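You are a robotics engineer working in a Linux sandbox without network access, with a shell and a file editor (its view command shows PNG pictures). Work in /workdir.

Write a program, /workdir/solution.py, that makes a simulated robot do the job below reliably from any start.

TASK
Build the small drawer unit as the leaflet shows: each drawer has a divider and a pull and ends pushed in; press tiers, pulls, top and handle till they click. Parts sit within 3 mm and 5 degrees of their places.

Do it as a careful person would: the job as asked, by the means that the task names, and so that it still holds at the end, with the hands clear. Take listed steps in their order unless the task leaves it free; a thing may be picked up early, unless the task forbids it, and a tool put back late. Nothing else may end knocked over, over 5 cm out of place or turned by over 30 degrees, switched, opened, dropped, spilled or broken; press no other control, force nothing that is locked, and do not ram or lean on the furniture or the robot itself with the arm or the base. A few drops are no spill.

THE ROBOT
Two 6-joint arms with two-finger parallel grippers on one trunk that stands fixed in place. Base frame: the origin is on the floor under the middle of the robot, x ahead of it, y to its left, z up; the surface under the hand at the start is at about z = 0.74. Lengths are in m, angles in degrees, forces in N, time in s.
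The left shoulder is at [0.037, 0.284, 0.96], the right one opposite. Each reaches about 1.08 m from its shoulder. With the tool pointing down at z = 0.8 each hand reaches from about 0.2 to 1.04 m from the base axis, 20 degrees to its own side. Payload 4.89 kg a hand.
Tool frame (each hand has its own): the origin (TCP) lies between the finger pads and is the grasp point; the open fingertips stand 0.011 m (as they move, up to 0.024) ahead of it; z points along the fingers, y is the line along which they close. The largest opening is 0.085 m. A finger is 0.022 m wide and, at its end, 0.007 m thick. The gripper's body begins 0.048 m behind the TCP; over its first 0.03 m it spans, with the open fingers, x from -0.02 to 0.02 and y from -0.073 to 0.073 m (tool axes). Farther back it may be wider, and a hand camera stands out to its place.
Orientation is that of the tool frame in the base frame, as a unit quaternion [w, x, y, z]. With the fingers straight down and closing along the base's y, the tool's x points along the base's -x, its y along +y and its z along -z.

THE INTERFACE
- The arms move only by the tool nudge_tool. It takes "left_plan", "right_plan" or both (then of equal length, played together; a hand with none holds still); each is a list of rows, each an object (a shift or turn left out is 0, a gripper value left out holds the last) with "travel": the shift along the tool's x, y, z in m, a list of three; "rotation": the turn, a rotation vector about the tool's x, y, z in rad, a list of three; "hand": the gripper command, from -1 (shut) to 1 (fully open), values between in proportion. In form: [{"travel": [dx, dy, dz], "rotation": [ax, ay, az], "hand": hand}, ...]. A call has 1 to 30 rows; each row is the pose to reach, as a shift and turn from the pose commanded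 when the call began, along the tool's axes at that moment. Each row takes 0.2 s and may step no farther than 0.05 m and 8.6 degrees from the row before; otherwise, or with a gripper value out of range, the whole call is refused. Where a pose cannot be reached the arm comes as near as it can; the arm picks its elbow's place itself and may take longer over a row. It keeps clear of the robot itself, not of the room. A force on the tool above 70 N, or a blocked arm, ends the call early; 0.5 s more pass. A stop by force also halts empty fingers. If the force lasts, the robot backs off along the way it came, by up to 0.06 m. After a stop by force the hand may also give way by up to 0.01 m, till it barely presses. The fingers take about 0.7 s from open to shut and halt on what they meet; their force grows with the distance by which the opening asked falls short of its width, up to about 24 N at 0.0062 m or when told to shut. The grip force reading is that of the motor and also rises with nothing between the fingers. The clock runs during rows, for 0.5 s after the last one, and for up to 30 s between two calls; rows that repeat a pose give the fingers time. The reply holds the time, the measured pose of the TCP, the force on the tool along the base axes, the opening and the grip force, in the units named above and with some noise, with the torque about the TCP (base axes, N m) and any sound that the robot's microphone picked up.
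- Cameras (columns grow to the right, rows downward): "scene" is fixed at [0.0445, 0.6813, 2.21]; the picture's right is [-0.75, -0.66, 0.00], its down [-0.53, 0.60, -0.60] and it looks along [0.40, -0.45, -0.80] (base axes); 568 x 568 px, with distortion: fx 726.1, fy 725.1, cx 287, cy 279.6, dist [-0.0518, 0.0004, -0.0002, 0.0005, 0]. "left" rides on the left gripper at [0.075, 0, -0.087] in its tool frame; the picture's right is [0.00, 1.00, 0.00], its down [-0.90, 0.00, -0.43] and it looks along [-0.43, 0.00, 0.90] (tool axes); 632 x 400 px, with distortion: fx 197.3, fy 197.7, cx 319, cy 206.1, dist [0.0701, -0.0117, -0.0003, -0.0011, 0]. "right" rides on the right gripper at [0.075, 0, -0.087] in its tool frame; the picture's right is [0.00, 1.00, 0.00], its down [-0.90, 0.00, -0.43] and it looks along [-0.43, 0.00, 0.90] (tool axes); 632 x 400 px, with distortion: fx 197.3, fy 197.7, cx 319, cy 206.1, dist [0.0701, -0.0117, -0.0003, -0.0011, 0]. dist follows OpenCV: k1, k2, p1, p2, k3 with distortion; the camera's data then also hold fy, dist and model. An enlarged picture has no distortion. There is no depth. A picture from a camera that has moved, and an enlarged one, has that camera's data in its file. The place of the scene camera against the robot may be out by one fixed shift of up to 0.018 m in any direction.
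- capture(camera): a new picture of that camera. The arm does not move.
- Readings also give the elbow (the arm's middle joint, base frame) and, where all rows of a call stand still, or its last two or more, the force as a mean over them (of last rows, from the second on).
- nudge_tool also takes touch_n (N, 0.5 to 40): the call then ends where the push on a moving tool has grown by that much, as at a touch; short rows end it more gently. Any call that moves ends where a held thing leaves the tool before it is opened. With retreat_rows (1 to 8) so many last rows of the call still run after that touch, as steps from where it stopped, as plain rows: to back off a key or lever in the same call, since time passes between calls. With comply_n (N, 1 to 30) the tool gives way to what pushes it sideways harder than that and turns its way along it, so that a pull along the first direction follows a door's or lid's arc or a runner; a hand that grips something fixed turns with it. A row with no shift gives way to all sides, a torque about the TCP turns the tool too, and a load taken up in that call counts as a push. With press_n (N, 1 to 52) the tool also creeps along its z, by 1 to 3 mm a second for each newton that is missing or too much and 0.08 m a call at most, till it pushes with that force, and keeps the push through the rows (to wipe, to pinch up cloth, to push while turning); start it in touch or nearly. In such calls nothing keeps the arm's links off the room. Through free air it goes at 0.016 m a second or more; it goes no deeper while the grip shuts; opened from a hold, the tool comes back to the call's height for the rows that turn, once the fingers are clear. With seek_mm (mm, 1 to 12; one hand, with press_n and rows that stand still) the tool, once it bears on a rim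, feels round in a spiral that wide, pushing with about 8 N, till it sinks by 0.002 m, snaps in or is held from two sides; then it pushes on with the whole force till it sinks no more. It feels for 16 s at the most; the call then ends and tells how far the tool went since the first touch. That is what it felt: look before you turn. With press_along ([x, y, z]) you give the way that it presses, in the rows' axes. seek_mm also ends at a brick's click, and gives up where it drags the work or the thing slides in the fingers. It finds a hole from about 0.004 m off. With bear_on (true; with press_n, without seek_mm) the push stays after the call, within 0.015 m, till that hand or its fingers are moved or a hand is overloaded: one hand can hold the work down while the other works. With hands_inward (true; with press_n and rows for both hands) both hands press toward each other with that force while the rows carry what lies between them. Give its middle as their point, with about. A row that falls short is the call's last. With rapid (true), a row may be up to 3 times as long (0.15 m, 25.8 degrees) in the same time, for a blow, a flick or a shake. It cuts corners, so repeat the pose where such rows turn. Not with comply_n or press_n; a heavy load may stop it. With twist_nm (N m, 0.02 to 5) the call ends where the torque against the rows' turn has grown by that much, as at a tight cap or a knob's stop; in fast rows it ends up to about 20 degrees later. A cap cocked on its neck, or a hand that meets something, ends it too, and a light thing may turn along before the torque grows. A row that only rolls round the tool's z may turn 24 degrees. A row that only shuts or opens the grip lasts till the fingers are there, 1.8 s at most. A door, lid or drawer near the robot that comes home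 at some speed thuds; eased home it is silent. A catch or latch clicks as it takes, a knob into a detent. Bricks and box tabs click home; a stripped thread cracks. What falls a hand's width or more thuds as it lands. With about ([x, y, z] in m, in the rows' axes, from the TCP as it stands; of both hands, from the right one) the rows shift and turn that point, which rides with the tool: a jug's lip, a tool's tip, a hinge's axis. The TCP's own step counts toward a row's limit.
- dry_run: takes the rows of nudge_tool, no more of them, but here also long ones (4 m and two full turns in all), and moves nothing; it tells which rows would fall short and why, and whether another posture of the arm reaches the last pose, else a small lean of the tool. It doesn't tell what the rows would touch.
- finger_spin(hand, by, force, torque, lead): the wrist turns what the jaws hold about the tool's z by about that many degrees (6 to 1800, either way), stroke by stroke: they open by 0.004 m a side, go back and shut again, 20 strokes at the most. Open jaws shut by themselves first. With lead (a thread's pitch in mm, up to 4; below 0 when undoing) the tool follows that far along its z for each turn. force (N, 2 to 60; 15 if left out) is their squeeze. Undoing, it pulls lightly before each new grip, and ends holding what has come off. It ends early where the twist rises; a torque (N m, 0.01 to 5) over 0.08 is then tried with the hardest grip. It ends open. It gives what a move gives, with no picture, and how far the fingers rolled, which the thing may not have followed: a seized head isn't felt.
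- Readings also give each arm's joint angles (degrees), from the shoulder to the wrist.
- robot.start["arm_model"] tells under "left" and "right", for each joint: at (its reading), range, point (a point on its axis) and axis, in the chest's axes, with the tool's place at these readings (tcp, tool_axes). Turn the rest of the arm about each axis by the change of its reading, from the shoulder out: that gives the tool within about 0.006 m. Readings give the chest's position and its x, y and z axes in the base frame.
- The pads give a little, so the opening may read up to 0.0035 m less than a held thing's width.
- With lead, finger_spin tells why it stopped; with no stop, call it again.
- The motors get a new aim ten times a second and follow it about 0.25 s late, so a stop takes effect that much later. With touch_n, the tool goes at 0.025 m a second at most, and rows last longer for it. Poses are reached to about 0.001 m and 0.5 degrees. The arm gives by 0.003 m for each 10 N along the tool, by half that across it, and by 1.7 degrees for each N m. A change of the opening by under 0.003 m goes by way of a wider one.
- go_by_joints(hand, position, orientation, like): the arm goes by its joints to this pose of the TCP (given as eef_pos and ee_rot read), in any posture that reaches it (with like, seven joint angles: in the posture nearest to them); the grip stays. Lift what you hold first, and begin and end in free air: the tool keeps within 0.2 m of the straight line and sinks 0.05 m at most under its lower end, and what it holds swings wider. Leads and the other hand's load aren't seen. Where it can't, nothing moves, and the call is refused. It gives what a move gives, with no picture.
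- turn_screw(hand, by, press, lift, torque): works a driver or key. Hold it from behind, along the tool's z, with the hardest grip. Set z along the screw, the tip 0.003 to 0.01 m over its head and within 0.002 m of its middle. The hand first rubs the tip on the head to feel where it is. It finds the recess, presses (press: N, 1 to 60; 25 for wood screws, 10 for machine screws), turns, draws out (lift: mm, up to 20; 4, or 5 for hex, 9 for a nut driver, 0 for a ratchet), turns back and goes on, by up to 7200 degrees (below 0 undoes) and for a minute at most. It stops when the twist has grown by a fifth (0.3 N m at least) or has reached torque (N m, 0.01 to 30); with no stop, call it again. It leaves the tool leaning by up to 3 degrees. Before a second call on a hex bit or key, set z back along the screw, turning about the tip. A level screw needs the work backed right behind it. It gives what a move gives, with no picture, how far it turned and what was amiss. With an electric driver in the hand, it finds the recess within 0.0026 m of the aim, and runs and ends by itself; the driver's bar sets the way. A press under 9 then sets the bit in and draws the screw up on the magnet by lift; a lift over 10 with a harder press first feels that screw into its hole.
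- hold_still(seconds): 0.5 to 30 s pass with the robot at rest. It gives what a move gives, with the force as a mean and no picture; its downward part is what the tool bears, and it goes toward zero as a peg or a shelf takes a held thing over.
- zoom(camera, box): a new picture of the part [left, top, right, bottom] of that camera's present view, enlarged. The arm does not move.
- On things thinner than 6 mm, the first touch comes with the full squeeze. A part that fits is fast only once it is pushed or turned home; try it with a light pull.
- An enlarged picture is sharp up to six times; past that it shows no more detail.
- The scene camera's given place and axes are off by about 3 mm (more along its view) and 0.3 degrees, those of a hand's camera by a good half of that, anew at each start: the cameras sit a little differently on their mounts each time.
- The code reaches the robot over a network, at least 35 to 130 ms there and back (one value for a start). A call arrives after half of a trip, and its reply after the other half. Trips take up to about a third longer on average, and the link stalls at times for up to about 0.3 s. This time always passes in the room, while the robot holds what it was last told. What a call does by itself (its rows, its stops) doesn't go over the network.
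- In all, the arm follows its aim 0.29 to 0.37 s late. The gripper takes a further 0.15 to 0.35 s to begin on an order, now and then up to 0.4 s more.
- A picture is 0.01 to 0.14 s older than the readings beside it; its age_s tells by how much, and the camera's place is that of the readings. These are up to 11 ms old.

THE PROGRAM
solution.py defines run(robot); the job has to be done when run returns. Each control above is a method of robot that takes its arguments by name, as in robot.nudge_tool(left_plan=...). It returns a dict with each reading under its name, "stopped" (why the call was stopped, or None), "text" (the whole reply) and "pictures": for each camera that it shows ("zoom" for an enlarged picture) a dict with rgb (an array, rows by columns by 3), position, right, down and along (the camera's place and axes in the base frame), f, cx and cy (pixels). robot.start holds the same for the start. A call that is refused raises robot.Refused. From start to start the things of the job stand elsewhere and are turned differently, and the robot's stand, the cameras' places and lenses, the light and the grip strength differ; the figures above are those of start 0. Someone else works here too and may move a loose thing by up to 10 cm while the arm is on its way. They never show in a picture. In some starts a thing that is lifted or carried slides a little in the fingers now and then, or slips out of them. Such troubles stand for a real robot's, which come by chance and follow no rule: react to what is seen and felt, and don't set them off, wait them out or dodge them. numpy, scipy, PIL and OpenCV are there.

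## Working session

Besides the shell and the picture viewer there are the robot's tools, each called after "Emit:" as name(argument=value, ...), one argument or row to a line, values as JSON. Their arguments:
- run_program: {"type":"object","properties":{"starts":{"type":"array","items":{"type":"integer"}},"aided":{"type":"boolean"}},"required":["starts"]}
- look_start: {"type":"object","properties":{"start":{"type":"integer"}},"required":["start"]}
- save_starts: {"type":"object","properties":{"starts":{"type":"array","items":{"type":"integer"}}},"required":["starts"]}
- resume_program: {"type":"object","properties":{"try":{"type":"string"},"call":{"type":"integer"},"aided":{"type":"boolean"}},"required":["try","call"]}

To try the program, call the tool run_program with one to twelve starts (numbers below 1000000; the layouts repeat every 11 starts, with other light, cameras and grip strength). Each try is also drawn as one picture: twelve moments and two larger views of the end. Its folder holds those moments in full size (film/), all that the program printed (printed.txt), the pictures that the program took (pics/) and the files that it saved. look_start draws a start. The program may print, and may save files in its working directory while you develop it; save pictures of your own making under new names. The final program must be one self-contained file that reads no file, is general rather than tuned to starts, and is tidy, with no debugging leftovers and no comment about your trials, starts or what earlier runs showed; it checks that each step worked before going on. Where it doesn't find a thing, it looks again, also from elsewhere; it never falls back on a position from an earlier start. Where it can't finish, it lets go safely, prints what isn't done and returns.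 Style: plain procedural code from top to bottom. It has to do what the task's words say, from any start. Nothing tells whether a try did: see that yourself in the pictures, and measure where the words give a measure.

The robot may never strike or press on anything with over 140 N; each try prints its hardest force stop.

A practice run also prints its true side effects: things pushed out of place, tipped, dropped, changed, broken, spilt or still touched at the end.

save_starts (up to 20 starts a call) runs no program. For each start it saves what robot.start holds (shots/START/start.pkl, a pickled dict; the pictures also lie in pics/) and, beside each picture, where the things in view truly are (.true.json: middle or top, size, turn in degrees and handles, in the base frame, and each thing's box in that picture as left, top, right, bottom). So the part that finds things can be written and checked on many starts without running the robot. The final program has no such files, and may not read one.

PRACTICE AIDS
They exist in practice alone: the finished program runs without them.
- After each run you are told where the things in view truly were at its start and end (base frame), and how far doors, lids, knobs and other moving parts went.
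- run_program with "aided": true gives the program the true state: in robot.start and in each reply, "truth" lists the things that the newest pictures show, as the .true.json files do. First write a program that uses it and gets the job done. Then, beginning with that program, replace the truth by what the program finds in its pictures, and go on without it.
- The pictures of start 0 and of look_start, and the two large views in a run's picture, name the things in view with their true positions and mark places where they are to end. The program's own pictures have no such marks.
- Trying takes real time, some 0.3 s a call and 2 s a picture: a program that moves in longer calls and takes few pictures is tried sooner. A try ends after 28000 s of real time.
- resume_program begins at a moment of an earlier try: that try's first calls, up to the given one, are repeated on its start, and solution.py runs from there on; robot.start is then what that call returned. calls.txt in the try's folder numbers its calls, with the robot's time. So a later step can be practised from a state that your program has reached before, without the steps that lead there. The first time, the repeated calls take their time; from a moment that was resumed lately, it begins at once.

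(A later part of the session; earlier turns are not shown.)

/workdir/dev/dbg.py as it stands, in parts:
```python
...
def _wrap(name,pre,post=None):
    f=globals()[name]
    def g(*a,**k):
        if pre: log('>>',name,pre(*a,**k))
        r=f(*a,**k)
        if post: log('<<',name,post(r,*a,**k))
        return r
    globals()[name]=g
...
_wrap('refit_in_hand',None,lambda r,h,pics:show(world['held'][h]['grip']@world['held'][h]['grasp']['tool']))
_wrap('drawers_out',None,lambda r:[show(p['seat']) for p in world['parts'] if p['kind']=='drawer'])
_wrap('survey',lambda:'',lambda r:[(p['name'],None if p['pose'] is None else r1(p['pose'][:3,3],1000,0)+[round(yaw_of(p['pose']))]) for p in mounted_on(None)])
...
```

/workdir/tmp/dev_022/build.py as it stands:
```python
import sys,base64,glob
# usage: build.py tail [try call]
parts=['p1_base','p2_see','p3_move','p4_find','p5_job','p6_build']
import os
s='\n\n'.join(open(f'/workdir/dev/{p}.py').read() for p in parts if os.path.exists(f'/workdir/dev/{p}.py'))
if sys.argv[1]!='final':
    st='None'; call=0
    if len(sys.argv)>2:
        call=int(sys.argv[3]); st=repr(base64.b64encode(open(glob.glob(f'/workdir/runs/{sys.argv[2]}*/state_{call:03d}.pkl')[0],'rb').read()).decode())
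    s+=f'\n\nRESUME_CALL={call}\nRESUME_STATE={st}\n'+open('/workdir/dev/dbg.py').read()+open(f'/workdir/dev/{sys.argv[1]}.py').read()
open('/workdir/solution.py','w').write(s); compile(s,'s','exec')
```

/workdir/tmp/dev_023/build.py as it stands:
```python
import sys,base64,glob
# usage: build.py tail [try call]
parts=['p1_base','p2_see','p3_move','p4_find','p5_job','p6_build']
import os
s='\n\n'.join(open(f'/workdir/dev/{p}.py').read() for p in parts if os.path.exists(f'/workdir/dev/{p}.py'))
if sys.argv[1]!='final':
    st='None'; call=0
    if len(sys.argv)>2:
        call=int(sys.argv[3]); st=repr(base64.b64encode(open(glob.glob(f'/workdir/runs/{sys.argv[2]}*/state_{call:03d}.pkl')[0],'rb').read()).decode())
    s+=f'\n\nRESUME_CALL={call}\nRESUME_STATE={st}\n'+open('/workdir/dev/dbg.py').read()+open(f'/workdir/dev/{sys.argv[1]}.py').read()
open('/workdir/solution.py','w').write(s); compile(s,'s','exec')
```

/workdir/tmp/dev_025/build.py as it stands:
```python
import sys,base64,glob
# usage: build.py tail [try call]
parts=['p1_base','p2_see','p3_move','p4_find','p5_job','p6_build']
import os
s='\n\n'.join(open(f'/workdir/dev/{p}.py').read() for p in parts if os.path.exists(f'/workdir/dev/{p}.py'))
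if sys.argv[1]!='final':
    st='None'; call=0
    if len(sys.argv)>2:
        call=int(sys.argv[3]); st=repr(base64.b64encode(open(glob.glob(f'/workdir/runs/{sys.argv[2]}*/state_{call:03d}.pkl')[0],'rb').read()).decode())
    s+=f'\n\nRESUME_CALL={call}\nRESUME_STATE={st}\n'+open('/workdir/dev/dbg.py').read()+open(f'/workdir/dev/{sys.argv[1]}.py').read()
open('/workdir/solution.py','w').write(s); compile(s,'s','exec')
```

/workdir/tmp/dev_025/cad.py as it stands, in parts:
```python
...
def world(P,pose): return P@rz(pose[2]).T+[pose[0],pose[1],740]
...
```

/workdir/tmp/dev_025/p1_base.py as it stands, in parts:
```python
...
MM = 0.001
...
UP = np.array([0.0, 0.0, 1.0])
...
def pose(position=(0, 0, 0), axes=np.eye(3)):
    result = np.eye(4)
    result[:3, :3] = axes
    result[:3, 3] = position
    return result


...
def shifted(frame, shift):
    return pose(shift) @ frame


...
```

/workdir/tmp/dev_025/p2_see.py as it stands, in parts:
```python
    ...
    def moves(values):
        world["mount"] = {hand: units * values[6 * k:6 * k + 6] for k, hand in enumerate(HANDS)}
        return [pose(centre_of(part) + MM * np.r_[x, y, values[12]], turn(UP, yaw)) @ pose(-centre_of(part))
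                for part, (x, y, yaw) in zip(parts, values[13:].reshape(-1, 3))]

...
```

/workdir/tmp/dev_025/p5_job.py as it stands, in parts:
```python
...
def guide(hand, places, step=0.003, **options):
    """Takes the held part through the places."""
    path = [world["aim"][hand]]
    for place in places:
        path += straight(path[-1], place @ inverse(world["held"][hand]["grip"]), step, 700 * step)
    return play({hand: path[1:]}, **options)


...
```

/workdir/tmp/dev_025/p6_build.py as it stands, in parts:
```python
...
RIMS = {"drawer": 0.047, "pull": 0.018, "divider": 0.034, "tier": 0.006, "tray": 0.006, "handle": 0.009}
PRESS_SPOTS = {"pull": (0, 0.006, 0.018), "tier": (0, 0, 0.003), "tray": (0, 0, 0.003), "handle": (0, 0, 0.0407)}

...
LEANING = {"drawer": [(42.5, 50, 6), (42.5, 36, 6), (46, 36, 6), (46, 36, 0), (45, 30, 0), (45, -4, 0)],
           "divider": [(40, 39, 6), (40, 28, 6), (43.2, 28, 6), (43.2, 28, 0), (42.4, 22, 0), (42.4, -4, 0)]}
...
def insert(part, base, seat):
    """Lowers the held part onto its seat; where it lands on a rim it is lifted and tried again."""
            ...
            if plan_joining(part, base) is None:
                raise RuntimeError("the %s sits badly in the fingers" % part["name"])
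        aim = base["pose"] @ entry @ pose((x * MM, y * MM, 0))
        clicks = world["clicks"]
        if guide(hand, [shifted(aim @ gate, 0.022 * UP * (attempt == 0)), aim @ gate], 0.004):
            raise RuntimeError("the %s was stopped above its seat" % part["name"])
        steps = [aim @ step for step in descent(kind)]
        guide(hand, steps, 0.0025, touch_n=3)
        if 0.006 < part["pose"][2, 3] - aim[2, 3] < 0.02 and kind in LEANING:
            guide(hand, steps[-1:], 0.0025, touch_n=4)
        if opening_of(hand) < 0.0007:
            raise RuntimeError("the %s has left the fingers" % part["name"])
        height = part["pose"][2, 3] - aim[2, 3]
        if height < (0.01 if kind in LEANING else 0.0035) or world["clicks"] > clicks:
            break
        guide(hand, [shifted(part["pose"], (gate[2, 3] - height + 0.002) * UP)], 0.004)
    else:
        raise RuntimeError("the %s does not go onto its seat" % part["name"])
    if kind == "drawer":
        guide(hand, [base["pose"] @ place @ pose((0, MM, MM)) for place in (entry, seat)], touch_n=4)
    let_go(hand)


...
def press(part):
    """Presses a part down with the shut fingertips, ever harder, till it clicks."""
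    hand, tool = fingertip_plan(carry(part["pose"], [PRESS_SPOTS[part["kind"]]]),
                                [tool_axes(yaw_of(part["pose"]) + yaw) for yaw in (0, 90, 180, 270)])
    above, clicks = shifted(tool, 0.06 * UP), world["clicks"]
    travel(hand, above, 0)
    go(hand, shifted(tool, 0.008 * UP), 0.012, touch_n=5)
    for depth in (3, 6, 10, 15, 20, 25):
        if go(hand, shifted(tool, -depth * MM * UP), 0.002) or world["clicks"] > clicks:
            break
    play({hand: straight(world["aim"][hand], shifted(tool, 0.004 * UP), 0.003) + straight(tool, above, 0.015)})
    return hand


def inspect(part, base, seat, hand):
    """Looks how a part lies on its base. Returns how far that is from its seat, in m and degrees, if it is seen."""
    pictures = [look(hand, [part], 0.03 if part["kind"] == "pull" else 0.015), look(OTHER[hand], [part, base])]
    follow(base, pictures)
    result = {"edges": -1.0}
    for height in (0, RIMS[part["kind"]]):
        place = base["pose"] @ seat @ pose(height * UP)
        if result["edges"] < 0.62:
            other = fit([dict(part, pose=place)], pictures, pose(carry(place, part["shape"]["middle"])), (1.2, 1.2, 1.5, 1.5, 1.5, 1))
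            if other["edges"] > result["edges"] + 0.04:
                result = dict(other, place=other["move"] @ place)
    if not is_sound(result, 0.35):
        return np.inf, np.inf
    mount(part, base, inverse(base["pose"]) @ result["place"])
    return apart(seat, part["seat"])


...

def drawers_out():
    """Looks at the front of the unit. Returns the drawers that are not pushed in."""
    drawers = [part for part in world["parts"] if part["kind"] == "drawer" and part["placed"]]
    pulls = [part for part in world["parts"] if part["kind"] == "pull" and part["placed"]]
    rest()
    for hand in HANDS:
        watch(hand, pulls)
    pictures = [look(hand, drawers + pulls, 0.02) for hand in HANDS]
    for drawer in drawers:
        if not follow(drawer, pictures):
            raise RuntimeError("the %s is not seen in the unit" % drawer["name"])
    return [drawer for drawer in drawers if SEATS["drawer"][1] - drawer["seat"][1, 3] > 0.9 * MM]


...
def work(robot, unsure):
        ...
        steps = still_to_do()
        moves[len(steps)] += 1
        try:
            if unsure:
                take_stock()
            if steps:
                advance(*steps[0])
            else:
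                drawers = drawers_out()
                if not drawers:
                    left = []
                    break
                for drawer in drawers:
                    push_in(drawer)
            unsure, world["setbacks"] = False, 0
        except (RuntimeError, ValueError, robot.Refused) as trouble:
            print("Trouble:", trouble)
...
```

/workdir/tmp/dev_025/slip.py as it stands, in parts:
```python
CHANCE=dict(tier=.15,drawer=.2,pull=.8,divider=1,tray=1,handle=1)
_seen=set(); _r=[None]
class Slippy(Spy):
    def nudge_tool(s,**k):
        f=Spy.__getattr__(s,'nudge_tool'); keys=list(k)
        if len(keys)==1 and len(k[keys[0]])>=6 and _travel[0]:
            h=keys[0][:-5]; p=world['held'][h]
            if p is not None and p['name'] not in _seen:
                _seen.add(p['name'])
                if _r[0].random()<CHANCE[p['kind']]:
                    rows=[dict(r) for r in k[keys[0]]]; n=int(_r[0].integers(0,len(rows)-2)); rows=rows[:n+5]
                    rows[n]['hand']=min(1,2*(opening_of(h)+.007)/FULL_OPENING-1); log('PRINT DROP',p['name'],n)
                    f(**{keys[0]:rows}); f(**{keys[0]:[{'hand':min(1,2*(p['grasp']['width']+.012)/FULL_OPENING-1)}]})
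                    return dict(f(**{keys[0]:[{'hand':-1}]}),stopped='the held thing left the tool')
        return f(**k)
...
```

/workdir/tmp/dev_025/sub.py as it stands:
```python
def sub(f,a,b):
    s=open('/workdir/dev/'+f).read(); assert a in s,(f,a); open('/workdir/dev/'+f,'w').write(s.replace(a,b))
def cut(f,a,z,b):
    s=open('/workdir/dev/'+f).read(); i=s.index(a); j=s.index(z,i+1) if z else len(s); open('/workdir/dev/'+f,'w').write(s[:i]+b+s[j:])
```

View /workdir/runs/025_start15/film.png

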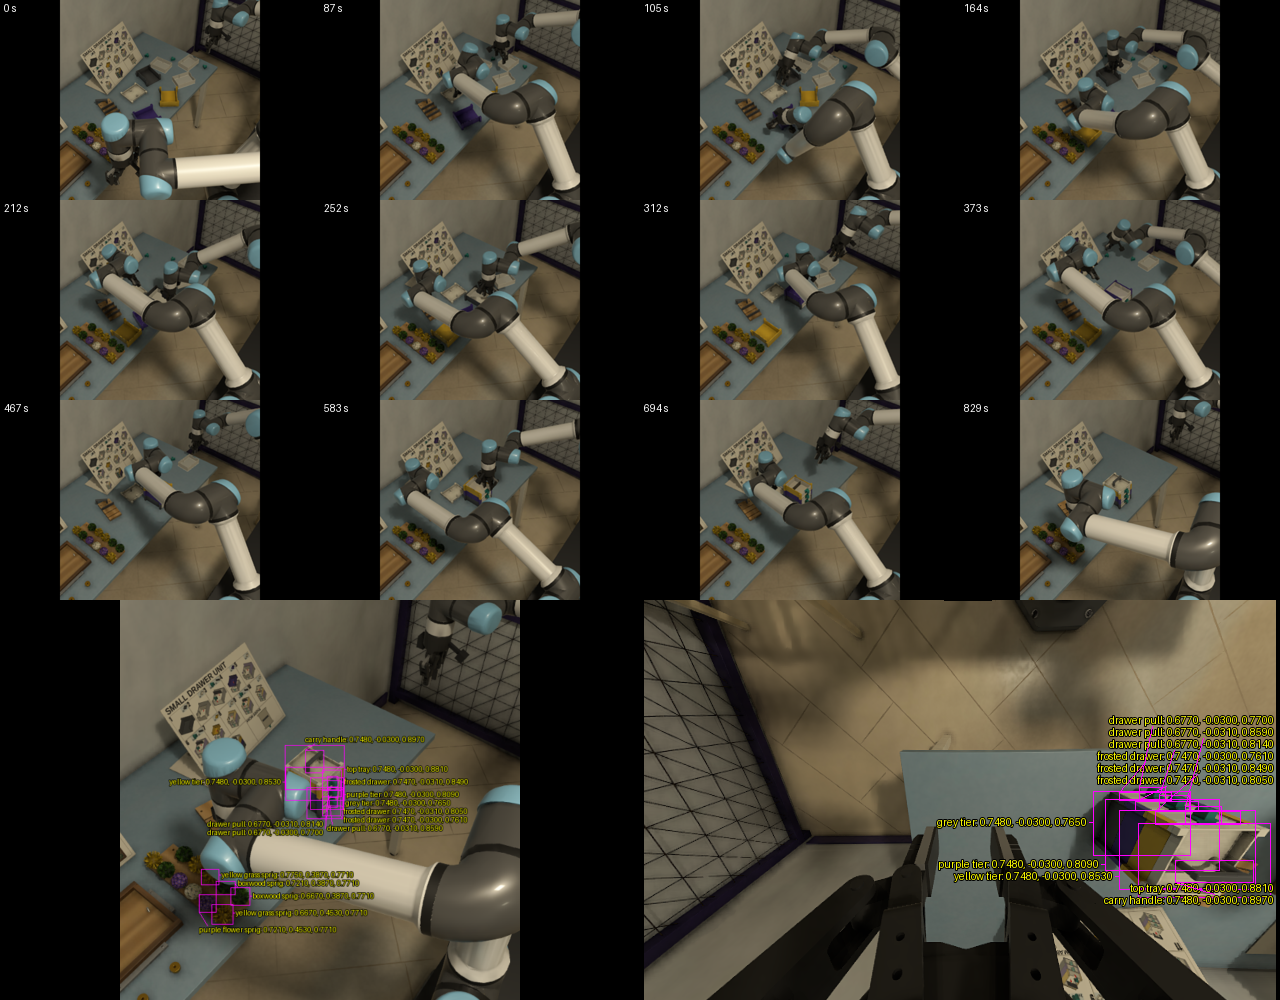

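```bash
cd /workdir && cat > tmp/ed.py <<'E'
import sys; sys.path.insert(0,'/workdir/dev')
from sub import *
sub('p6_build.py','''        if 0.006 < part["pose"][2, 3] - aim[2, 3] < 0.02 and kind in LEANING:
            guide(hand, steps[-1:], 0.0025, touch_n=4)
''','''        low, high, force = CHAMFERS[kind]
        if low < part["pose"][2, 3] - aim[2, 3] < high and world["clicks"] <= clicks:
            guide(hand, steps[-1:], 0.0015, touch_n=force)
''')
sub('p6_build.py','''PRESS_SPOTS = {''','''# A part that is stopped between these heights over its seat may slide in along a chamfer, if pushed on with this force.
CHAMFERS = {"drawer": (0.006, 0.02, 4), "pull": (0.0035, 0.01, 5), "divider": (0.006, 0.02, 4),
            "tier": (0.0035, 0.008, 8), "tray": (0.0035, 0.008, 8), "handle": (0.0035, 0.012, 9)}
PRESS_SPOTS = {''')
sub('p6_build.py','''place @ pose((0, MM, MM)) for place in (entry, seat)], touch_n=4)''','''place @ pose((0, MM, height + MM)) for place in (entry, seat)], touch_n=4)''')
sub('p6_build.py','(3, 6, 10, 15, 20, 25)','(3, 6, 10, 15)')
sub('p6_build.py','''    result = {"edges": -1.0}
    for height in (0, RIMS[part["kind"]]):
        place = base["pose"] @ seat @ pose(height * UP)
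        if result''','''    result, home = {"edges": -1.0}, base["pose"] @ seat
    left_at = shifted(home, (part["pose"] - home)[:3, 3] * (1, 1, 0))
    for place in (home, left_at, shifted(home, RIMS[part["kind"]] * UP)):
        if result''')
sub('p6_build.py','def drawers_out():\n    """Looks at the front of the unit. Returns the drawers that are not pushed in."""','def drawers_out(limit):\n    """Looks at the front of the unit. Returns the drawers that stand out by more than the limit."""')
sub('p6_build.py','> 0.9 * MM]','> limit]')
sub('p6_build.py','drawers = drawers_out()','drawers = drawers_out(0.9 * MM if moves[0] < 2 else 1.7 * MM)')
sub('dbg.py',"_wrap('drawers_out',None,lambda r:","_wrap('drawers_out',None,lambda r,l:")
E
python tmp/ed.py && python dev/build.py full; cat dev/slip.py | head -20 >/dev/null; for d in runs/02[25]_*; do grep -h "left the tool" $d/log.txt | grep "^#" | sed 's/the commanded.*//' | cut -c1-150; done
```

```text
#142 t321.7 r[16] [669.4, -201.3, 876.7] F[0.7, 0.3, 0.2] o0.0  STOP:stopped in row 10 (right hand): the held thing left the tool; 
#240 t544.7 r[18] [636.5, 19.0, 923.8] F[1.0, 0.4, -0.2] o0.1  STOP:stopped in row 18 (right hand): the held thing left the tool; 
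#247 t591.3 r[15] [672.5, -32.1, 903.8] F[1.0, 0.2, 0.3] o35.1  STOP:stopped in row 1 (left hand): the held thing left the tool; 
#98 t264.2 r[1] [744.7, -7.3, 848.2] F[0.5, 0.2, 0.2] o0.1  STOP:stopped in row 1 (right hand): the held thing left the tool; 
#85 t219.7 r[15] [720.6, -0.8, 834.0] F[-0.2, 0.6, -0.1] o35.2  STOP:stopped in row 1 (left hand): the held thing left the tool; 
#143 t334.4 r[21] [834.9, -243.1, 852.5] F[0.2, 0.9, 1.2] o0.0  STOP:stopped in row 10 (right hand): the held thing left the tool; 
#156 t377.3 r[14] [774.7, -140.3, 861.7] F[0.1, -0.7, -0.9] o0.2  STOP:stopped in row 10 (right hand): the held thing left the tool; 
#26 t93.1 l[9] [626.9, 76.4, 849.5] F[-0.2, -0.1, 0.3] o0.2  STOP:stopped in row 9 (left hand): the held thing left the tool; 
#166 t424.1 r[23] [782.9, -151.0, 860.3] F[0.6, 0.5, -0.1] o0.0  STOP:stopped in row 13 (right hand): the held thing left the tool; 
#190 t437.5 r[11] [667.6, -68.2, 934.3] F[0.4, 0.0, -0.6] o0.0  STOP:stopped in row 11 (right hand): the held thing left the tool; 
```

```bash
cd /workdir && python - <<'E'
s=open('dev/slip.py').read()
s=s.replace("CHANCE=dict(tier=.15,drawer=.2,pull=.8,divider=1,tray=1,handle=1)","CHANCE=dict(tier=.12,drawer=.2,pull=.4,divider=.65,tray=.5,handle=.7); CAP[0]=4000")
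s=s.replace("n=int(_r[0].integers(0,len(rows)-2));","u=_r[0].random(); n=0 if u<.3 else len(rows)-3 if u<.5 else int(_r[0].integers(0,len(rows)-2));")
open('dev/slip.py','w').write(s)
E
python dev/build.py slip
```

```text
(no output)
```

Emit:
run_program(
  starts=[0,1,2,3,4,6,7,8],
  aided=true,
)

```text
start 0: the program ran to its end; ended at 1434 s after 640 calls; force stops 0; side effects: none; picture: runs/027_start0/film.png
truly, at the start (base frame, m): grey tier middle [0.856, -0.133, 0.765], turned 89.0 degrees; frosted drawer middle [0.709, -0.208, 0.758], turned -89.0 degrees; drawer divider middle [0.822, 0.253, 0.761], turned -94.0 degrees; frosted drawer middle [0.731, -0.409, 0.758], turned -36.0 degrees; drawer divider middle [0.857, 0.25, 0.761], turned -94.0 degrees; frosted drawer middle [0.885, -0.324, 0.758], turned 175.0 degrees; drawer divider middle [0.892, 0.248, 0.761], turned -94.0 degrees; purple tier middle [0.699, 0.245, 0.765], turned 116.0 degrees; yellow tier middle [0.687, -0.035, 0.765], turned -18.0 degrees; top tray middle [0.879, 0.099, 0.748], turned 98.0 degrees; carry handle middle [0.929, 0.245, 0.767], turned -94.0 degrees; drawer pull middle [0.955, -0.478, 0.749], turned -18.0 degrees; drawer pull middle [0.968, -0.369, 0.749], turned -72.0 degrees; drawer pull middle [1.016, -0.222, 0.749], turned -178.0 degrees; boxwood sprig middle [0.667, 0.387, 0.771], turned -90.0 degrees; boxwood sprig middle [0.721, 0.387, 0.771], turned -90.0 degrees
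truly, at the end (base frame, m): grey tier middle [0.756, -0.019, 0.765], turned -91.0 degrees; frosted drawer middle [0.754, -0.019, 0.761], turned -91.0 degrees; drawer divider middle [0.766, -0.02, 0.849], turned -91.0 degrees; frosted drawer middle [0.754, -0.019, 0.849], turned -91.0 degrees; drawer divider middle [0.766, -0.019, 0.761], turned -91.0 degrees; frosted drawer middle [0.754, -0.019, 0.805], turned -91.0 degrees; drawer divider middle [0.766, -0.019, 0.805], turned -90.0 degrees; purple tier middle [0.756, -0.019, 0.809], turned -91.0 degrees; yellow tier middle [0.756, -0.019, 0.853], turned -91.0 degrees; top tray middle [0.756, -0.019, 0.881], turned 89.0 degrees; carry handle middle [0.756, -0.019, 0.897], turned -91.0 degrees; drawer pull middle [0.684, -0.018, 0.77], turned -91.0 degrees; drawer pull middle [0.684, -0.018, 0.814], turned -90.0 degrees; drawer pull middle [0.685, -0.019, 0.859], turned -90.0 degrees; boxwood sprig middle [0.667, 0.387, 0.771], turned -90.0 degrees; yellow grass sprig middle [0.667, 0.453, 0.771], turned -90.0 degrees
Trouble: the right hand was stopped on its way: the held thing left the tool
Trouble: the pull 1 does not go onto its seat
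Trouble: the pull 1 does not go onto its seat
Trouble: the right hand was stopped on its way: the held thing left the tool
Trouble: the right hand was stopped on its way: the held thing left the tool
Trouble: the left hand was stopped on its way: the held thing left the tool
Done.

start 1: the program ran to its end; ended at 1299 s after 502 calls; force stops 0; side effects: none; picture: runs/027_start1/film.png
truly, at the start (base frame, m): grey tier middle [0.909, -0.115, 0.765], turned -79.0 degrees; frosted drawer middle [0.718, -0.18, 0.758], turned -161.0 degrees; drawer divider middle [0.855, 0.232, 0.761], turned -76.0 degrees; frosted drawer middle [0.71, -0.41, 0.758], turned 78.0 degrees; drawer divider middle [0.889, 0.24, 0.761], turned -76.0 degrees; frosted drawer middle [0.934, -0.249, 0.758], turned -87.0 degrees; drawer divider middle [0.923, 0.249, 0.761], turned -76.0 degrees; purple tier middle [0.719, 0.232, 0.765], turned -52.0 degrees; yellow tier middle [0.711, 0.026, 0.765], turned -32.0 degrees; top tray middle [0.908, 0.062, 0.748], turned 25.0 degrees; carry handle middle [0.959, 0.257, 0.767], turned -76.0 degrees; drawer pull middle [0.923, -0.393, 0.749], turned 91.0 degrees; drawer pull middle [0.863, -0.435, 0.749], turned 165.0 degrees; drawer pull middle [0.991, -0.393, 0.749], turned -9.0 degrees; boxwood sprig middle [0.667, 0.387, 0.771], turned -90.0 degrees; boxwood sprig middle [0.721, 0.387, 0.771], turned -90.0 degrees
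truly, at the end (base frame, m): grey tier middle [0.752, -0.02, 0.765], turned -90.0 degrees; frosted drawer middle [0.751, -0.02, 0.849], turned -90.0 degrees; drawer divider middle [0.763, -0.02, 0.849], turned -90.0 degrees; frosted drawer middle [0.75, -0.02, 0.805], turned -90.0 degrees; drawer divider middle [0.762, -0.021, 0.761], turned -90.0 degrees; frosted drawer middle [0.75, -0.02, 0.761], turned -90.0 degrees; drawer divider middle [0.763, -0.019, 0.805], turned -90.0 degrees; purple tier middle [0.752, -0.02, 0.809], turned -90.0 degrees; yellow tier middle [0.752, -0.02, 0.853], turned -90.0 degrees; top tray middle [0.752, -0.02, 0.881], turned 90.0 degrees; carry handle middle [0.752, -0.02, 0.897], turned -90.0 degrees; drawer pull middle [0.681, -0.019, 0.814], turned -90.0 degrees; drawer pull middle [0.681, -0.02, 0.77], turned -90.0 degrees; drawer pull middle [0.681, -0.02, 0.859], turned -90.0 degrees; boxwood sprig middle [0.667, 0.387, 0.771], turned -90.0 degrees; yellow grass sprig middle [0.667, 0.453, 0.771], turned -90.0 degrees
Trouble: the left hand was stopped on its way: the held thing left the tool
Trouble: the left hand was stopped on its way: the held thing left the tool
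Trouble: the left hand was stopped on its way: the held thing left the tool
Trouble: the fingers did not close on the divider 1
Trouble: the fingers did not close on the divider 1
Done.

start 2: the program ran to its end; ended at 1869 s after 644 calls; force stops 0; side effects: none; picture: runs/027_start2/film.png
truly, at the start (base frame, m): grey tier middle [0.803, -0.103, 0.765], turned 172.0 degrees; frosted drawer middle [0.752, -0.294, 0.758], turned 40.0 degrees; drawer divider middle [0.868, 0.234, 0.761], turned -83.0 degrees; frosted drawer middle [0.752, -0.449, 0.758], turned -74.0 degrees; drawer divider middle [0.903, 0.238, 0.761], turned -83.0 degrees; frosted drawer middle [0.964, -0.106, 0.758], turned 113.0 degrees; drawer divider middle [0.938, 0.242, 0.761], turned -83.0 degrees; purple tier middle [0.748, 0.268, 0.765], turned -168.0 degrees; yellow tier middle [0.778, 0.096, 0.765], turned -86.0 degrees; top tray middle [0.989, 0.061, 0.748], turned -100.0 degrees; carry handle middle [0.974, 0.246, 0.767], turned -83.0 degrees; drawer pull middle [0.879, -0.226, 0.749], turned 53.0 degrees; drawer pull middle [0.96, -0.258, 0.749], turned 125.0 degrees; drawer pull middle [0.866, -0.311, 0.749], turned 149.0 degrees; boxwood sprig middle [0.717, 0.387, 0.771], turned -90.0 degrees; boxwood sprig middle [0.771, 0.387, 0.771], turned -90.0 degrees
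truly, at the end (base frame, m): grey tier middle [0.793, -0.002, 0.765], turned -81.0 degrees; frosted drawer middle [0.791, -0.002, 0.805], turned -81.0 degrees; drawer divider middle [0.803, -0.002, 0.849], turned 99.0 degrees; frosted drawer middle [0.791, -0.003, 0.761], turned -82.0 degrees; drawer divider middle [0.803, -0.001, 0.761], turned -82.0 degrees; frosted drawer middle [0.791, -0.003, 0.849], turned -81.0 degrees; drawer divider middle [0.803, 0.0, 0.805], turned -81.0 degrees; purple tier middle [0.793, -0.002, 0.809], turned -81.0 degrees; yellow tier middle [0.793, -0.002, 0.853], turned -81.0 degrees; top tray middle [0.793, -0.002, 0.881], turned -82.0 degrees; carry handle middle [0.793, -0.002, 0.897], turned 98.0 degrees; drawer pull middle [0.865, -0.113, 0.751], turned -165.0 degrees; drawer pull middle [0.722, -0.013, 0.859], turned -82.0 degrees; drawer pull middle [0.722, -0.013, 0.77], turned -82.0 degrees; boxwood sprig middle [0.717, 0.387, 0.771], turned -90.0 degrees; yellow grass sprig middle [0.717, 0.453, 0.771], turned -90.0 degrees
Trouble: the right hand was stopped on its way: the held thing left the tool
Trouble: the left hand was stopped on its way: the held thing left the tool
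Trouble: the divider 1 is not seen in the fingers
Trouble: the right hand was stopped on its way: the held thing left the tool
Trouble: the left hand was stopped on its way: the held thing left the tool
Trouble: the left hand was stopped on its way: the held thing left the tool
Done.

start 3: the program ran to its end; ended at 1398 s after 569 calls; force stops 0; side effects: none; picture: runs/027_start3/film.png
truly, at the start (base frame, m): grey tier middle [0.873, -0.08, 0.765], turned -99.0 degrees; frosted drawer middle [0.692, -0.124, 0.758], turned 155.0 degrees; drawer divider middle [0.822, 0.212, 0.761], turned -89.0 degrees; frosted drawer middle [0.879, -0.438, 0.758], turned 74.0 degrees; drawer divider middle [0.857, 0.212, 0.761], turned -89.0 degrees; frosted drawer middle [0.855, -0.294, 0.758], turned 87.0 degrees; drawer divider middle [0.892, 0.213, 0.761], turned -89.0 degrees; purple tier middle [0.71, 0.24, 0.765], turned 5.0 degrees; yellow tier middle [0.671, 0.056, 0.765], turned -15.0 degrees; top tray middle [0.852, 0.081, 0.748], turned 92.0 degrees; carry handle middle [0.929, 0.214, 0.767], turned -89.0 degrees; drawer pull middle [0.703, -0.417, 0.749], turned -56.0 degrees; drawer pull middle [0.726, -0.344, 0.749], turned -167.0 degrees; drawer pull middle [0.991, -0.318, 0.749], turned -114.0 degrees; yellow grass sprig middle [0.667, 0.453, 0.771], turned -90.0 degrees; thumb nut middle [0.667, 0.62, 0.75], turned 180.0 degrees
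truly, at the end (base frame, m): grey tier middle [0.712, 0.027, 0.765], turned -90.0 degrees; frosted drawer middle [0.711, 0.027, 0.761], turned -90.0 degrees; frosted drawer middle [0.711, 0.027, 0.849], turned -90.0 degrees; frosted drawer middle [0.711, 0.027, 0.805], turned -90.0 degrees; drawer divider middle [0.892, 0.214, 0.757], turned -89.0 degrees; purple tier middle [0.712, 0.027, 0.809], turned -90.0 degrees; yellow tier middle [0.712, 0.027, 0.853], turned -90.0 degrees; top tray middle [0.712, 0.027, 0.881], turned 90.0 degrees; carry handle middle [0.712, 0.027, 0.897], turned -90.0 degrees; drawer pull middle [0.641, 0.026, 0.77], turned -90.0 degrees; drawer pull middle [0.641, 0.027, 0.859], turned -90.0 degrees; drawer pull middle [0.641, 0.027, 0.814], turned -90.0 degrees; boxwood sprig middle [0.667, 0.387, 0.771], turned -90.0 degrees; yellow grass sprig middle [0.667, 0.453, 0.771], turned -90.0 degrees; boxwood sprig middle [0.721, 0.387, 0.771], turned -90.0 degrees; purple flower sprig middle [0.721, 0.453, 0.771], turned -90.0 degrees
Trouble: the right hand was stopped on its way: stopped in row 11 (right hand): the held thing left
Trouble: the left hand was stopped on its way: the held thing left the tool
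Trouble: the pull 3 is not where it was
Trouble: the left hand was stopped on its way: the held thing left the tool
Trouble: the fingertips can't get there
Trouble: the fingertips can't get there
Trouble: the fingertips can't get there
Trouble: the fingertips can't get there
Trouble: the top tray could not be lifted
Trouble: the top tray could not be lifted
Trouble: the left hand was stopped on its way: stopped in row 10 (left hand): the held thing left t
Done.

start 4: the program ran to its end; ended at 1090 s after 361 calls; force stops 0; side effects: none; picture: runs/027_start4/film.png
truly, at the start (base frame, m): grey tier middle [0.915, -0.142, 0.765], turned -105.0 degrees; frosted drawer middle [0.705, -0.255, 0.758], turned -28.0 degrees; drawer divider middle [0.867, 0.235, 0.761], turned -105.0 degrees; frosted drawer middle [0.777, -0.422, 0.758], turned -6.0 degrees; drawer divider middle [0.901, 0.226, 0.761], turned -105.0 degrees; frosted drawer middle [0.916, -0.283, 0.758], turned -86.0 degrees; drawer divider middle [0.935, 0.217, 0.761], turned -105.0 degrees; purple tier middle [0.698, 0.131, 0.765], turned -22.0 degrees; yellow tier middle [0.692, -0.075, 0.765], turned 39.0 degrees; top tray middle [0.895, 0.028, 0.748], turned 173.0 degrees; carry handle middle [0.981, 0.221, 0.776], turned -136.0 degrees; drawer pull middle [1.066, -0.31, 0.749], turned -92.0 degrees; drawer pull middle [0.898, -0.396, 0.749], turned 56.0 degrees; drawer pull middle [0.664, -0.466, 0.749], turned -36.0 degrees; boxwood sprig middle [0.667, 0.387, 0.771], turned -90.0 degrees; boxwood sprig middle [0.721, 0.387, 0.771], turned -90.0 degrees
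truly, at the end (base frame, m): grey tier middle [0.749, 0.049, 0.765], turned -90.0 degrees; frosted drawer middle [0.722, -0.21, 0.758], turned -90.0 degrees; drawer divider middle [0.867, 0.235, 0.761], turned -105.0 degrees; frosted drawer middle [0.777, -0.422, 0.758], turned -6.0 degrees; drawer divider middle [0.901, 0.226, 0.761], turned -105.0 degrees; frosted drawer middle [0.741, 0.047, 0.782], turned -90.0 degrees; drawer divider middle [0.935, 0.217, 0.761], turned -105.0 degrees; purple tier middle [0.694, 0.173, 0.765], turned -8.0 degrees; yellow tier middle [0.719, 0.294, 0.765], turned 83.0 degrees; top tray middle [0.895, 0.028, 0.748], turned 173.0 degrees; carry handle middle [0.981, 0.221, 0.776], turned -136.0 degrees; drawer pull middle [1.066, -0.31, 0.749], turned -92.0 degrees; drawer pull middle [0.898, -0.396, 0.749], turned 56.0 degrees; drawer pull middle [0.664, -0.466, 0.749], turned -36.0 degrees; boxwood sprig middle [0.667, 0.387, 0.771], turned -90.0 degrees; yellow grass sprig middle [0.667, 0.453, 0.771], turned -90.0 degrees
Trouble: the right hand was stopped on its way: the held thing left the tool
Trouble: the right hand was stopped on its way: the held thing left the tool
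Trouble: the grey tier is not where it was
Trouble: the grey tier is not where it was
Trouble: the grey tier is not where it was
Trouble: the grey tier is not where it was
Not done: drawer, pull, divider, purple tier, drawer, pull, divider, yellow tier, drawer,

start 6: the program ran to its end; ended at 1123 s after 448 calls; force stops 0; side effects: none; picture: runs/027_start6/film.png
truly, at the start (base frame, m): grey tier middle [0.883, -0.127, 0.765], turned -99.0 degrees; frosted drawer middle [0.708, -0.289, 0.758], turned -81.0 degrees; drawer divider middle [0.838, 0.203, 0.761], turned -80.0 degrees; frosted drawer middle [0.851, -0.435, 0.758], turned 81.0 degrees; drawer divider middle [0.873, 0.209, 0.761], turned -80.0 degrees; frosted drawer middle [0.923, -0.285, 0.758], turned -93.0 degrees; drawer divider middle [0.907, 0.215, 0.761], turned -80.0 degrees; purple tier middle [0.715, 0.07, 0.765], turned 73.0 degrees; yellow tier middle [0.702, -0.115, 0.765], turned 61.0 degrees; top tray middle [0.953, 0.031, 0.748], turned -95.0 degrees; carry handle middle [0.944, 0.221, 0.767], turned -80.0 degrees; drawer pull middle [0.996, -0.368, 0.749], turned 169.0 degrees; drawer pull middle [0.722, -0.445, 0.749], turned -28.0 degrees; drawer pull middle [0.661, -0.384, 0.749], turned 141.0 degrees; boxwood sprig middle [0.667, 0.387, 0.771], turned -90.0 degrees; boxwood sprig middle [0.721, 0.387, 0.771], turned -90.0 degrees
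truly, at the end (base frame, m): grey tier middle [0.749, 0.034, 0.765], turned -89.0 degrees; frosted drawer middle [0.747, 0.035, 0.805], turned -89.0 degrees; drawer divider middle [0.759, 0.034, 0.849], turned -89.0 degrees; frosted drawer middle [0.747, 0.034, 0.849], turned -89.0 degrees; drawer divider middle [0.759, 0.035, 0.805], turned -89.0 degrees; frosted drawer middle [0.747, 0.035, 0.761], turned -89.0 degrees; drawer divider middle [0.759, 0.035, 0.761], turned -89.0 degrees; purple tier middle [0.749, 0.034, 0.809], turned -89.0 degrees; yellow tier middle [0.749, 0.034, 0.853], turned -89.0 degrees; top tray middle [0.749, 0.034, 0.881], turned -89.0 degrees; carry handle middle [0.749, 0.034, 0.897], turned 91.0 degrees; drawer pull middle [0.678, 0.033, 0.859], turned -90.0 degrees; drawer pull middle [0.678, 0.034, 0.814], turned -89.0 degrees; drawer pull middle [0.678, 0.034, 0.77], turned -89.0 degrees; boxwood sprig middle [0.667, 0.387, 0.771], turned -90.0 degrees; yellow grass sprig middle [0.667, 0.453, 0.771], turned -90.0 degrees
Trouble: the left hand was stopped on its way: the held thing left the tool
Trouble: the right hand was stopped on its way: the held thing left the tool
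Trouble: the left hand was stopped on its way: the held thing left the tool
Trouble: the left hand was stopped on its way: the held thing left the tool
Done.

start 7: the program ran to its end; ended at 1250 s after 506 calls; force stops 0; side effects: none; picture: runs/027_start7/film.png
truly, at the start (base frame, m): grey tier middle [0.868, -0.141, 0.765], turned -90.0 degrees; frosted drawer middle [0.702, -0.116, 0.758], turned 92.0 degrees; drawer divider middle [0.866, 0.197, 0.761], turned -75.0 degrees; frosted drawer middle [0.699, -0.423, 0.758], turned -100.0 degrees; drawer divider middle [0.9, 0.206, 0.761], turned -75.0 degrees; frosted drawer middle [0.872, -0.3, 0.758], turned 84.0 degrees; drawer divider middle [0.934, 0.215, 0.761], turned -75.0 degrees; purple tier middle [0.709, 0.198, 0.765], turned -94.0 degrees; yellow tier middle [0.728, 0.04, 0.765], turned -86.0 degrees; top tray middle [0.908, 0.035, 0.748], turned 32.0 degrees; carry handle middle [0.969, 0.225, 0.767], turned -75.0 degrees; drawer pull middle [0.921, -0.388, 0.749], turned -170.0 degrees; drawer pull middle [0.715, -0.331, 0.749], turned -167.0 degrees; drawer pull middle [1.001, -0.216, 0.749], turned -104.0 degrees; boxwood sprig middle [0.667, 0.387, 0.771], turned -90.0 degrees; boxwood sprig middle [0.721, 0.387, 0.771], turned -90.0 degrees
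truly, at the end (base frame, m): grey tier middle [0.746, 0.009, 0.765], turned -90.0 degrees; frosted drawer middle [0.744, 0.009, 0.805], turned -90.0 degrees; drawer divider middle [0.756, 0.009, 0.805], turned -90.0 degrees; frosted drawer middle [0.744, 0.009, 0.761], turned -90.0 degrees; drawer divider middle [0.756, 0.01, 0.761], turned -90.0 degrees; frosted drawer middle [0.744, 0.009, 0.849], turned -90.0 degrees; drawer divider middle [0.756, 0.009, 0.849], turned -90.0 degrees; purple tier middle [0.746, 0.009, 0.809], turned -90.0 degrees; yellow tier middle [0.746, 0.009, 0.853], turned -90.0 degrees; top tray middle [0.746, 0.009, 0.881], turned 90.0 degrees; carry handle middle [0.746, 0.009, 0.897], turned -90.0 degrees; drawer pull middle [0.674, 0.009, 0.814], turned -91.0 degrees; drawer pull middle [0.674, 0.009, 0.77], turned -90.0 degrees; drawer pull middle [0.674, 0.009, 0.859], turned -91.0 degrees; boxwood sprig middle [0.667, 0.387, 0.771], turned -90.0 degrees; yellow grass sprig middle [0.667, 0.453, 0.771], turned -90.0 degrees
Trouble: the right hand was stopped on its way: the held thing left the tool
Trouble: the right hand was stopped on its way: the held thing left the tool
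Trouble: the left hand was stopped on its way: the held thing left the tool
Trouble: the right hand was stopped on its way: the held thing left the tool
Trouble: the right hand was stopped on its way: the held thing left the tool
Trouble: the fingers did not close on the top tray
Trouble: the left hand was stopped on its way: the held thing left the tool
Done.

start 8: the program ran to its end; ended at 1483 s after 575 calls; force stops 0; side effects: none; picture: runs/027_start8/film.png
truly, at the start (base frame, m): grey tier middle [0.896, -0.171, 0.765], turned -91.0 degrees; frosted drawer middle [0.737, -0.243, 0.758], turned 80.0 degrees; drawer divider middle [0.865, 0.134, 0.761], turned -99.0 degrees; frosted drawer middle [0.713, -0.485, 0.758], turned 174.0 degrees; drawer divider middle [0.9, 0.129, 0.761], turned -99.0 degrees; frosted drawer middle [0.952, -0.325, 0.758], turned 8.0 degrees; drawer divider middle [0.935, 0.124, 0.761], turned -99.0 degrees; purple tier middle [0.742, 0.206, 0.765], turned 113.0 degrees; yellow tier middle [0.754, -0.026, 0.765], turned 80.0 degrees; top tray middle [1.015, -0.016, 0.748], turned -5.0 degrees; carry handle middle [0.971, 0.118, 0.767], turned -99.0 degrees; drawer pull middle [0.874, -0.47, 0.749], turned 69.0 degrees; drawer pull middle [0.885, -0.524, 0.749], turned -125.0 degrees; drawer pull middle [0.85, -0.369, 0.749], turned 53.0 degrees; boxwood sprig middle [0.717, 0.337, 0.771], turned -90.0 degrees; boxwood sprig middle [0.771, 0.337, 0.771], turned -90.0 degrees
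truly, at the end (base frame, m): grey tier middle [0.8, 0.002, 0.765], turned -90.0 degrees; frosted drawer middle [0.799, 0.001, 0.805], turned -90.0 degrees; drawer divider middle [0.811, 0.001, 0.761], turned -90.0 degrees; frosted drawer middle [0.799, 0.001, 0.761], turned -90.0 degrees; drawer divider middle [0.811, 0.001, 0.805], turned 90.0 degrees; frosted drawer middle [0.798, 0.002, 0.849], turned -90.0 degrees; drawer divider middle [0.81, 0.002, 0.849], turned -90.0 degrees; purple tier middle [0.8, 0.002, 0.809], turned -90.0 degrees; yellow tier middle [0.8, 0.002, 0.853], turned -90.0 degrees; top tray middle [0.8, 0.002, 0.881], turned 90.0 degrees; carry handle middle [0.8, 0.002, 0.897], turned 90.0 degrees; drawer pull middle [0.728, 0.002, 0.859], turned -90.0 degrees; drawer pull middle [0.729, 0.002, 0.814], turned -90.0 degrees; drawer pull middle [0.729, 0.001, 0.77], turned -90.0 degrees; yellow grass sprig middle [0.717, 0.403, 0.771], turned -90.0 degrees; boxwood sprig middle [0.717, 0.337, 0.771], turned -90.0 degrees
Trouble: the right hand was stopped on its way: the held thing left the tool
Trouble: the left hand was stopped on its way: the held thing left the tool
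Trouble: the right hand was stopped on its way: the held thing left the tool
Trouble: the left hand was stopped on its way: the held thing left the tool
Trouble: the left hand was stopped on its way: the held thing left the tool
Trouble: the right hand was stopped on its way: the held thing left the tool
Trouble: the left hand was stopped on its way: the held thing left the tool
Done.
```

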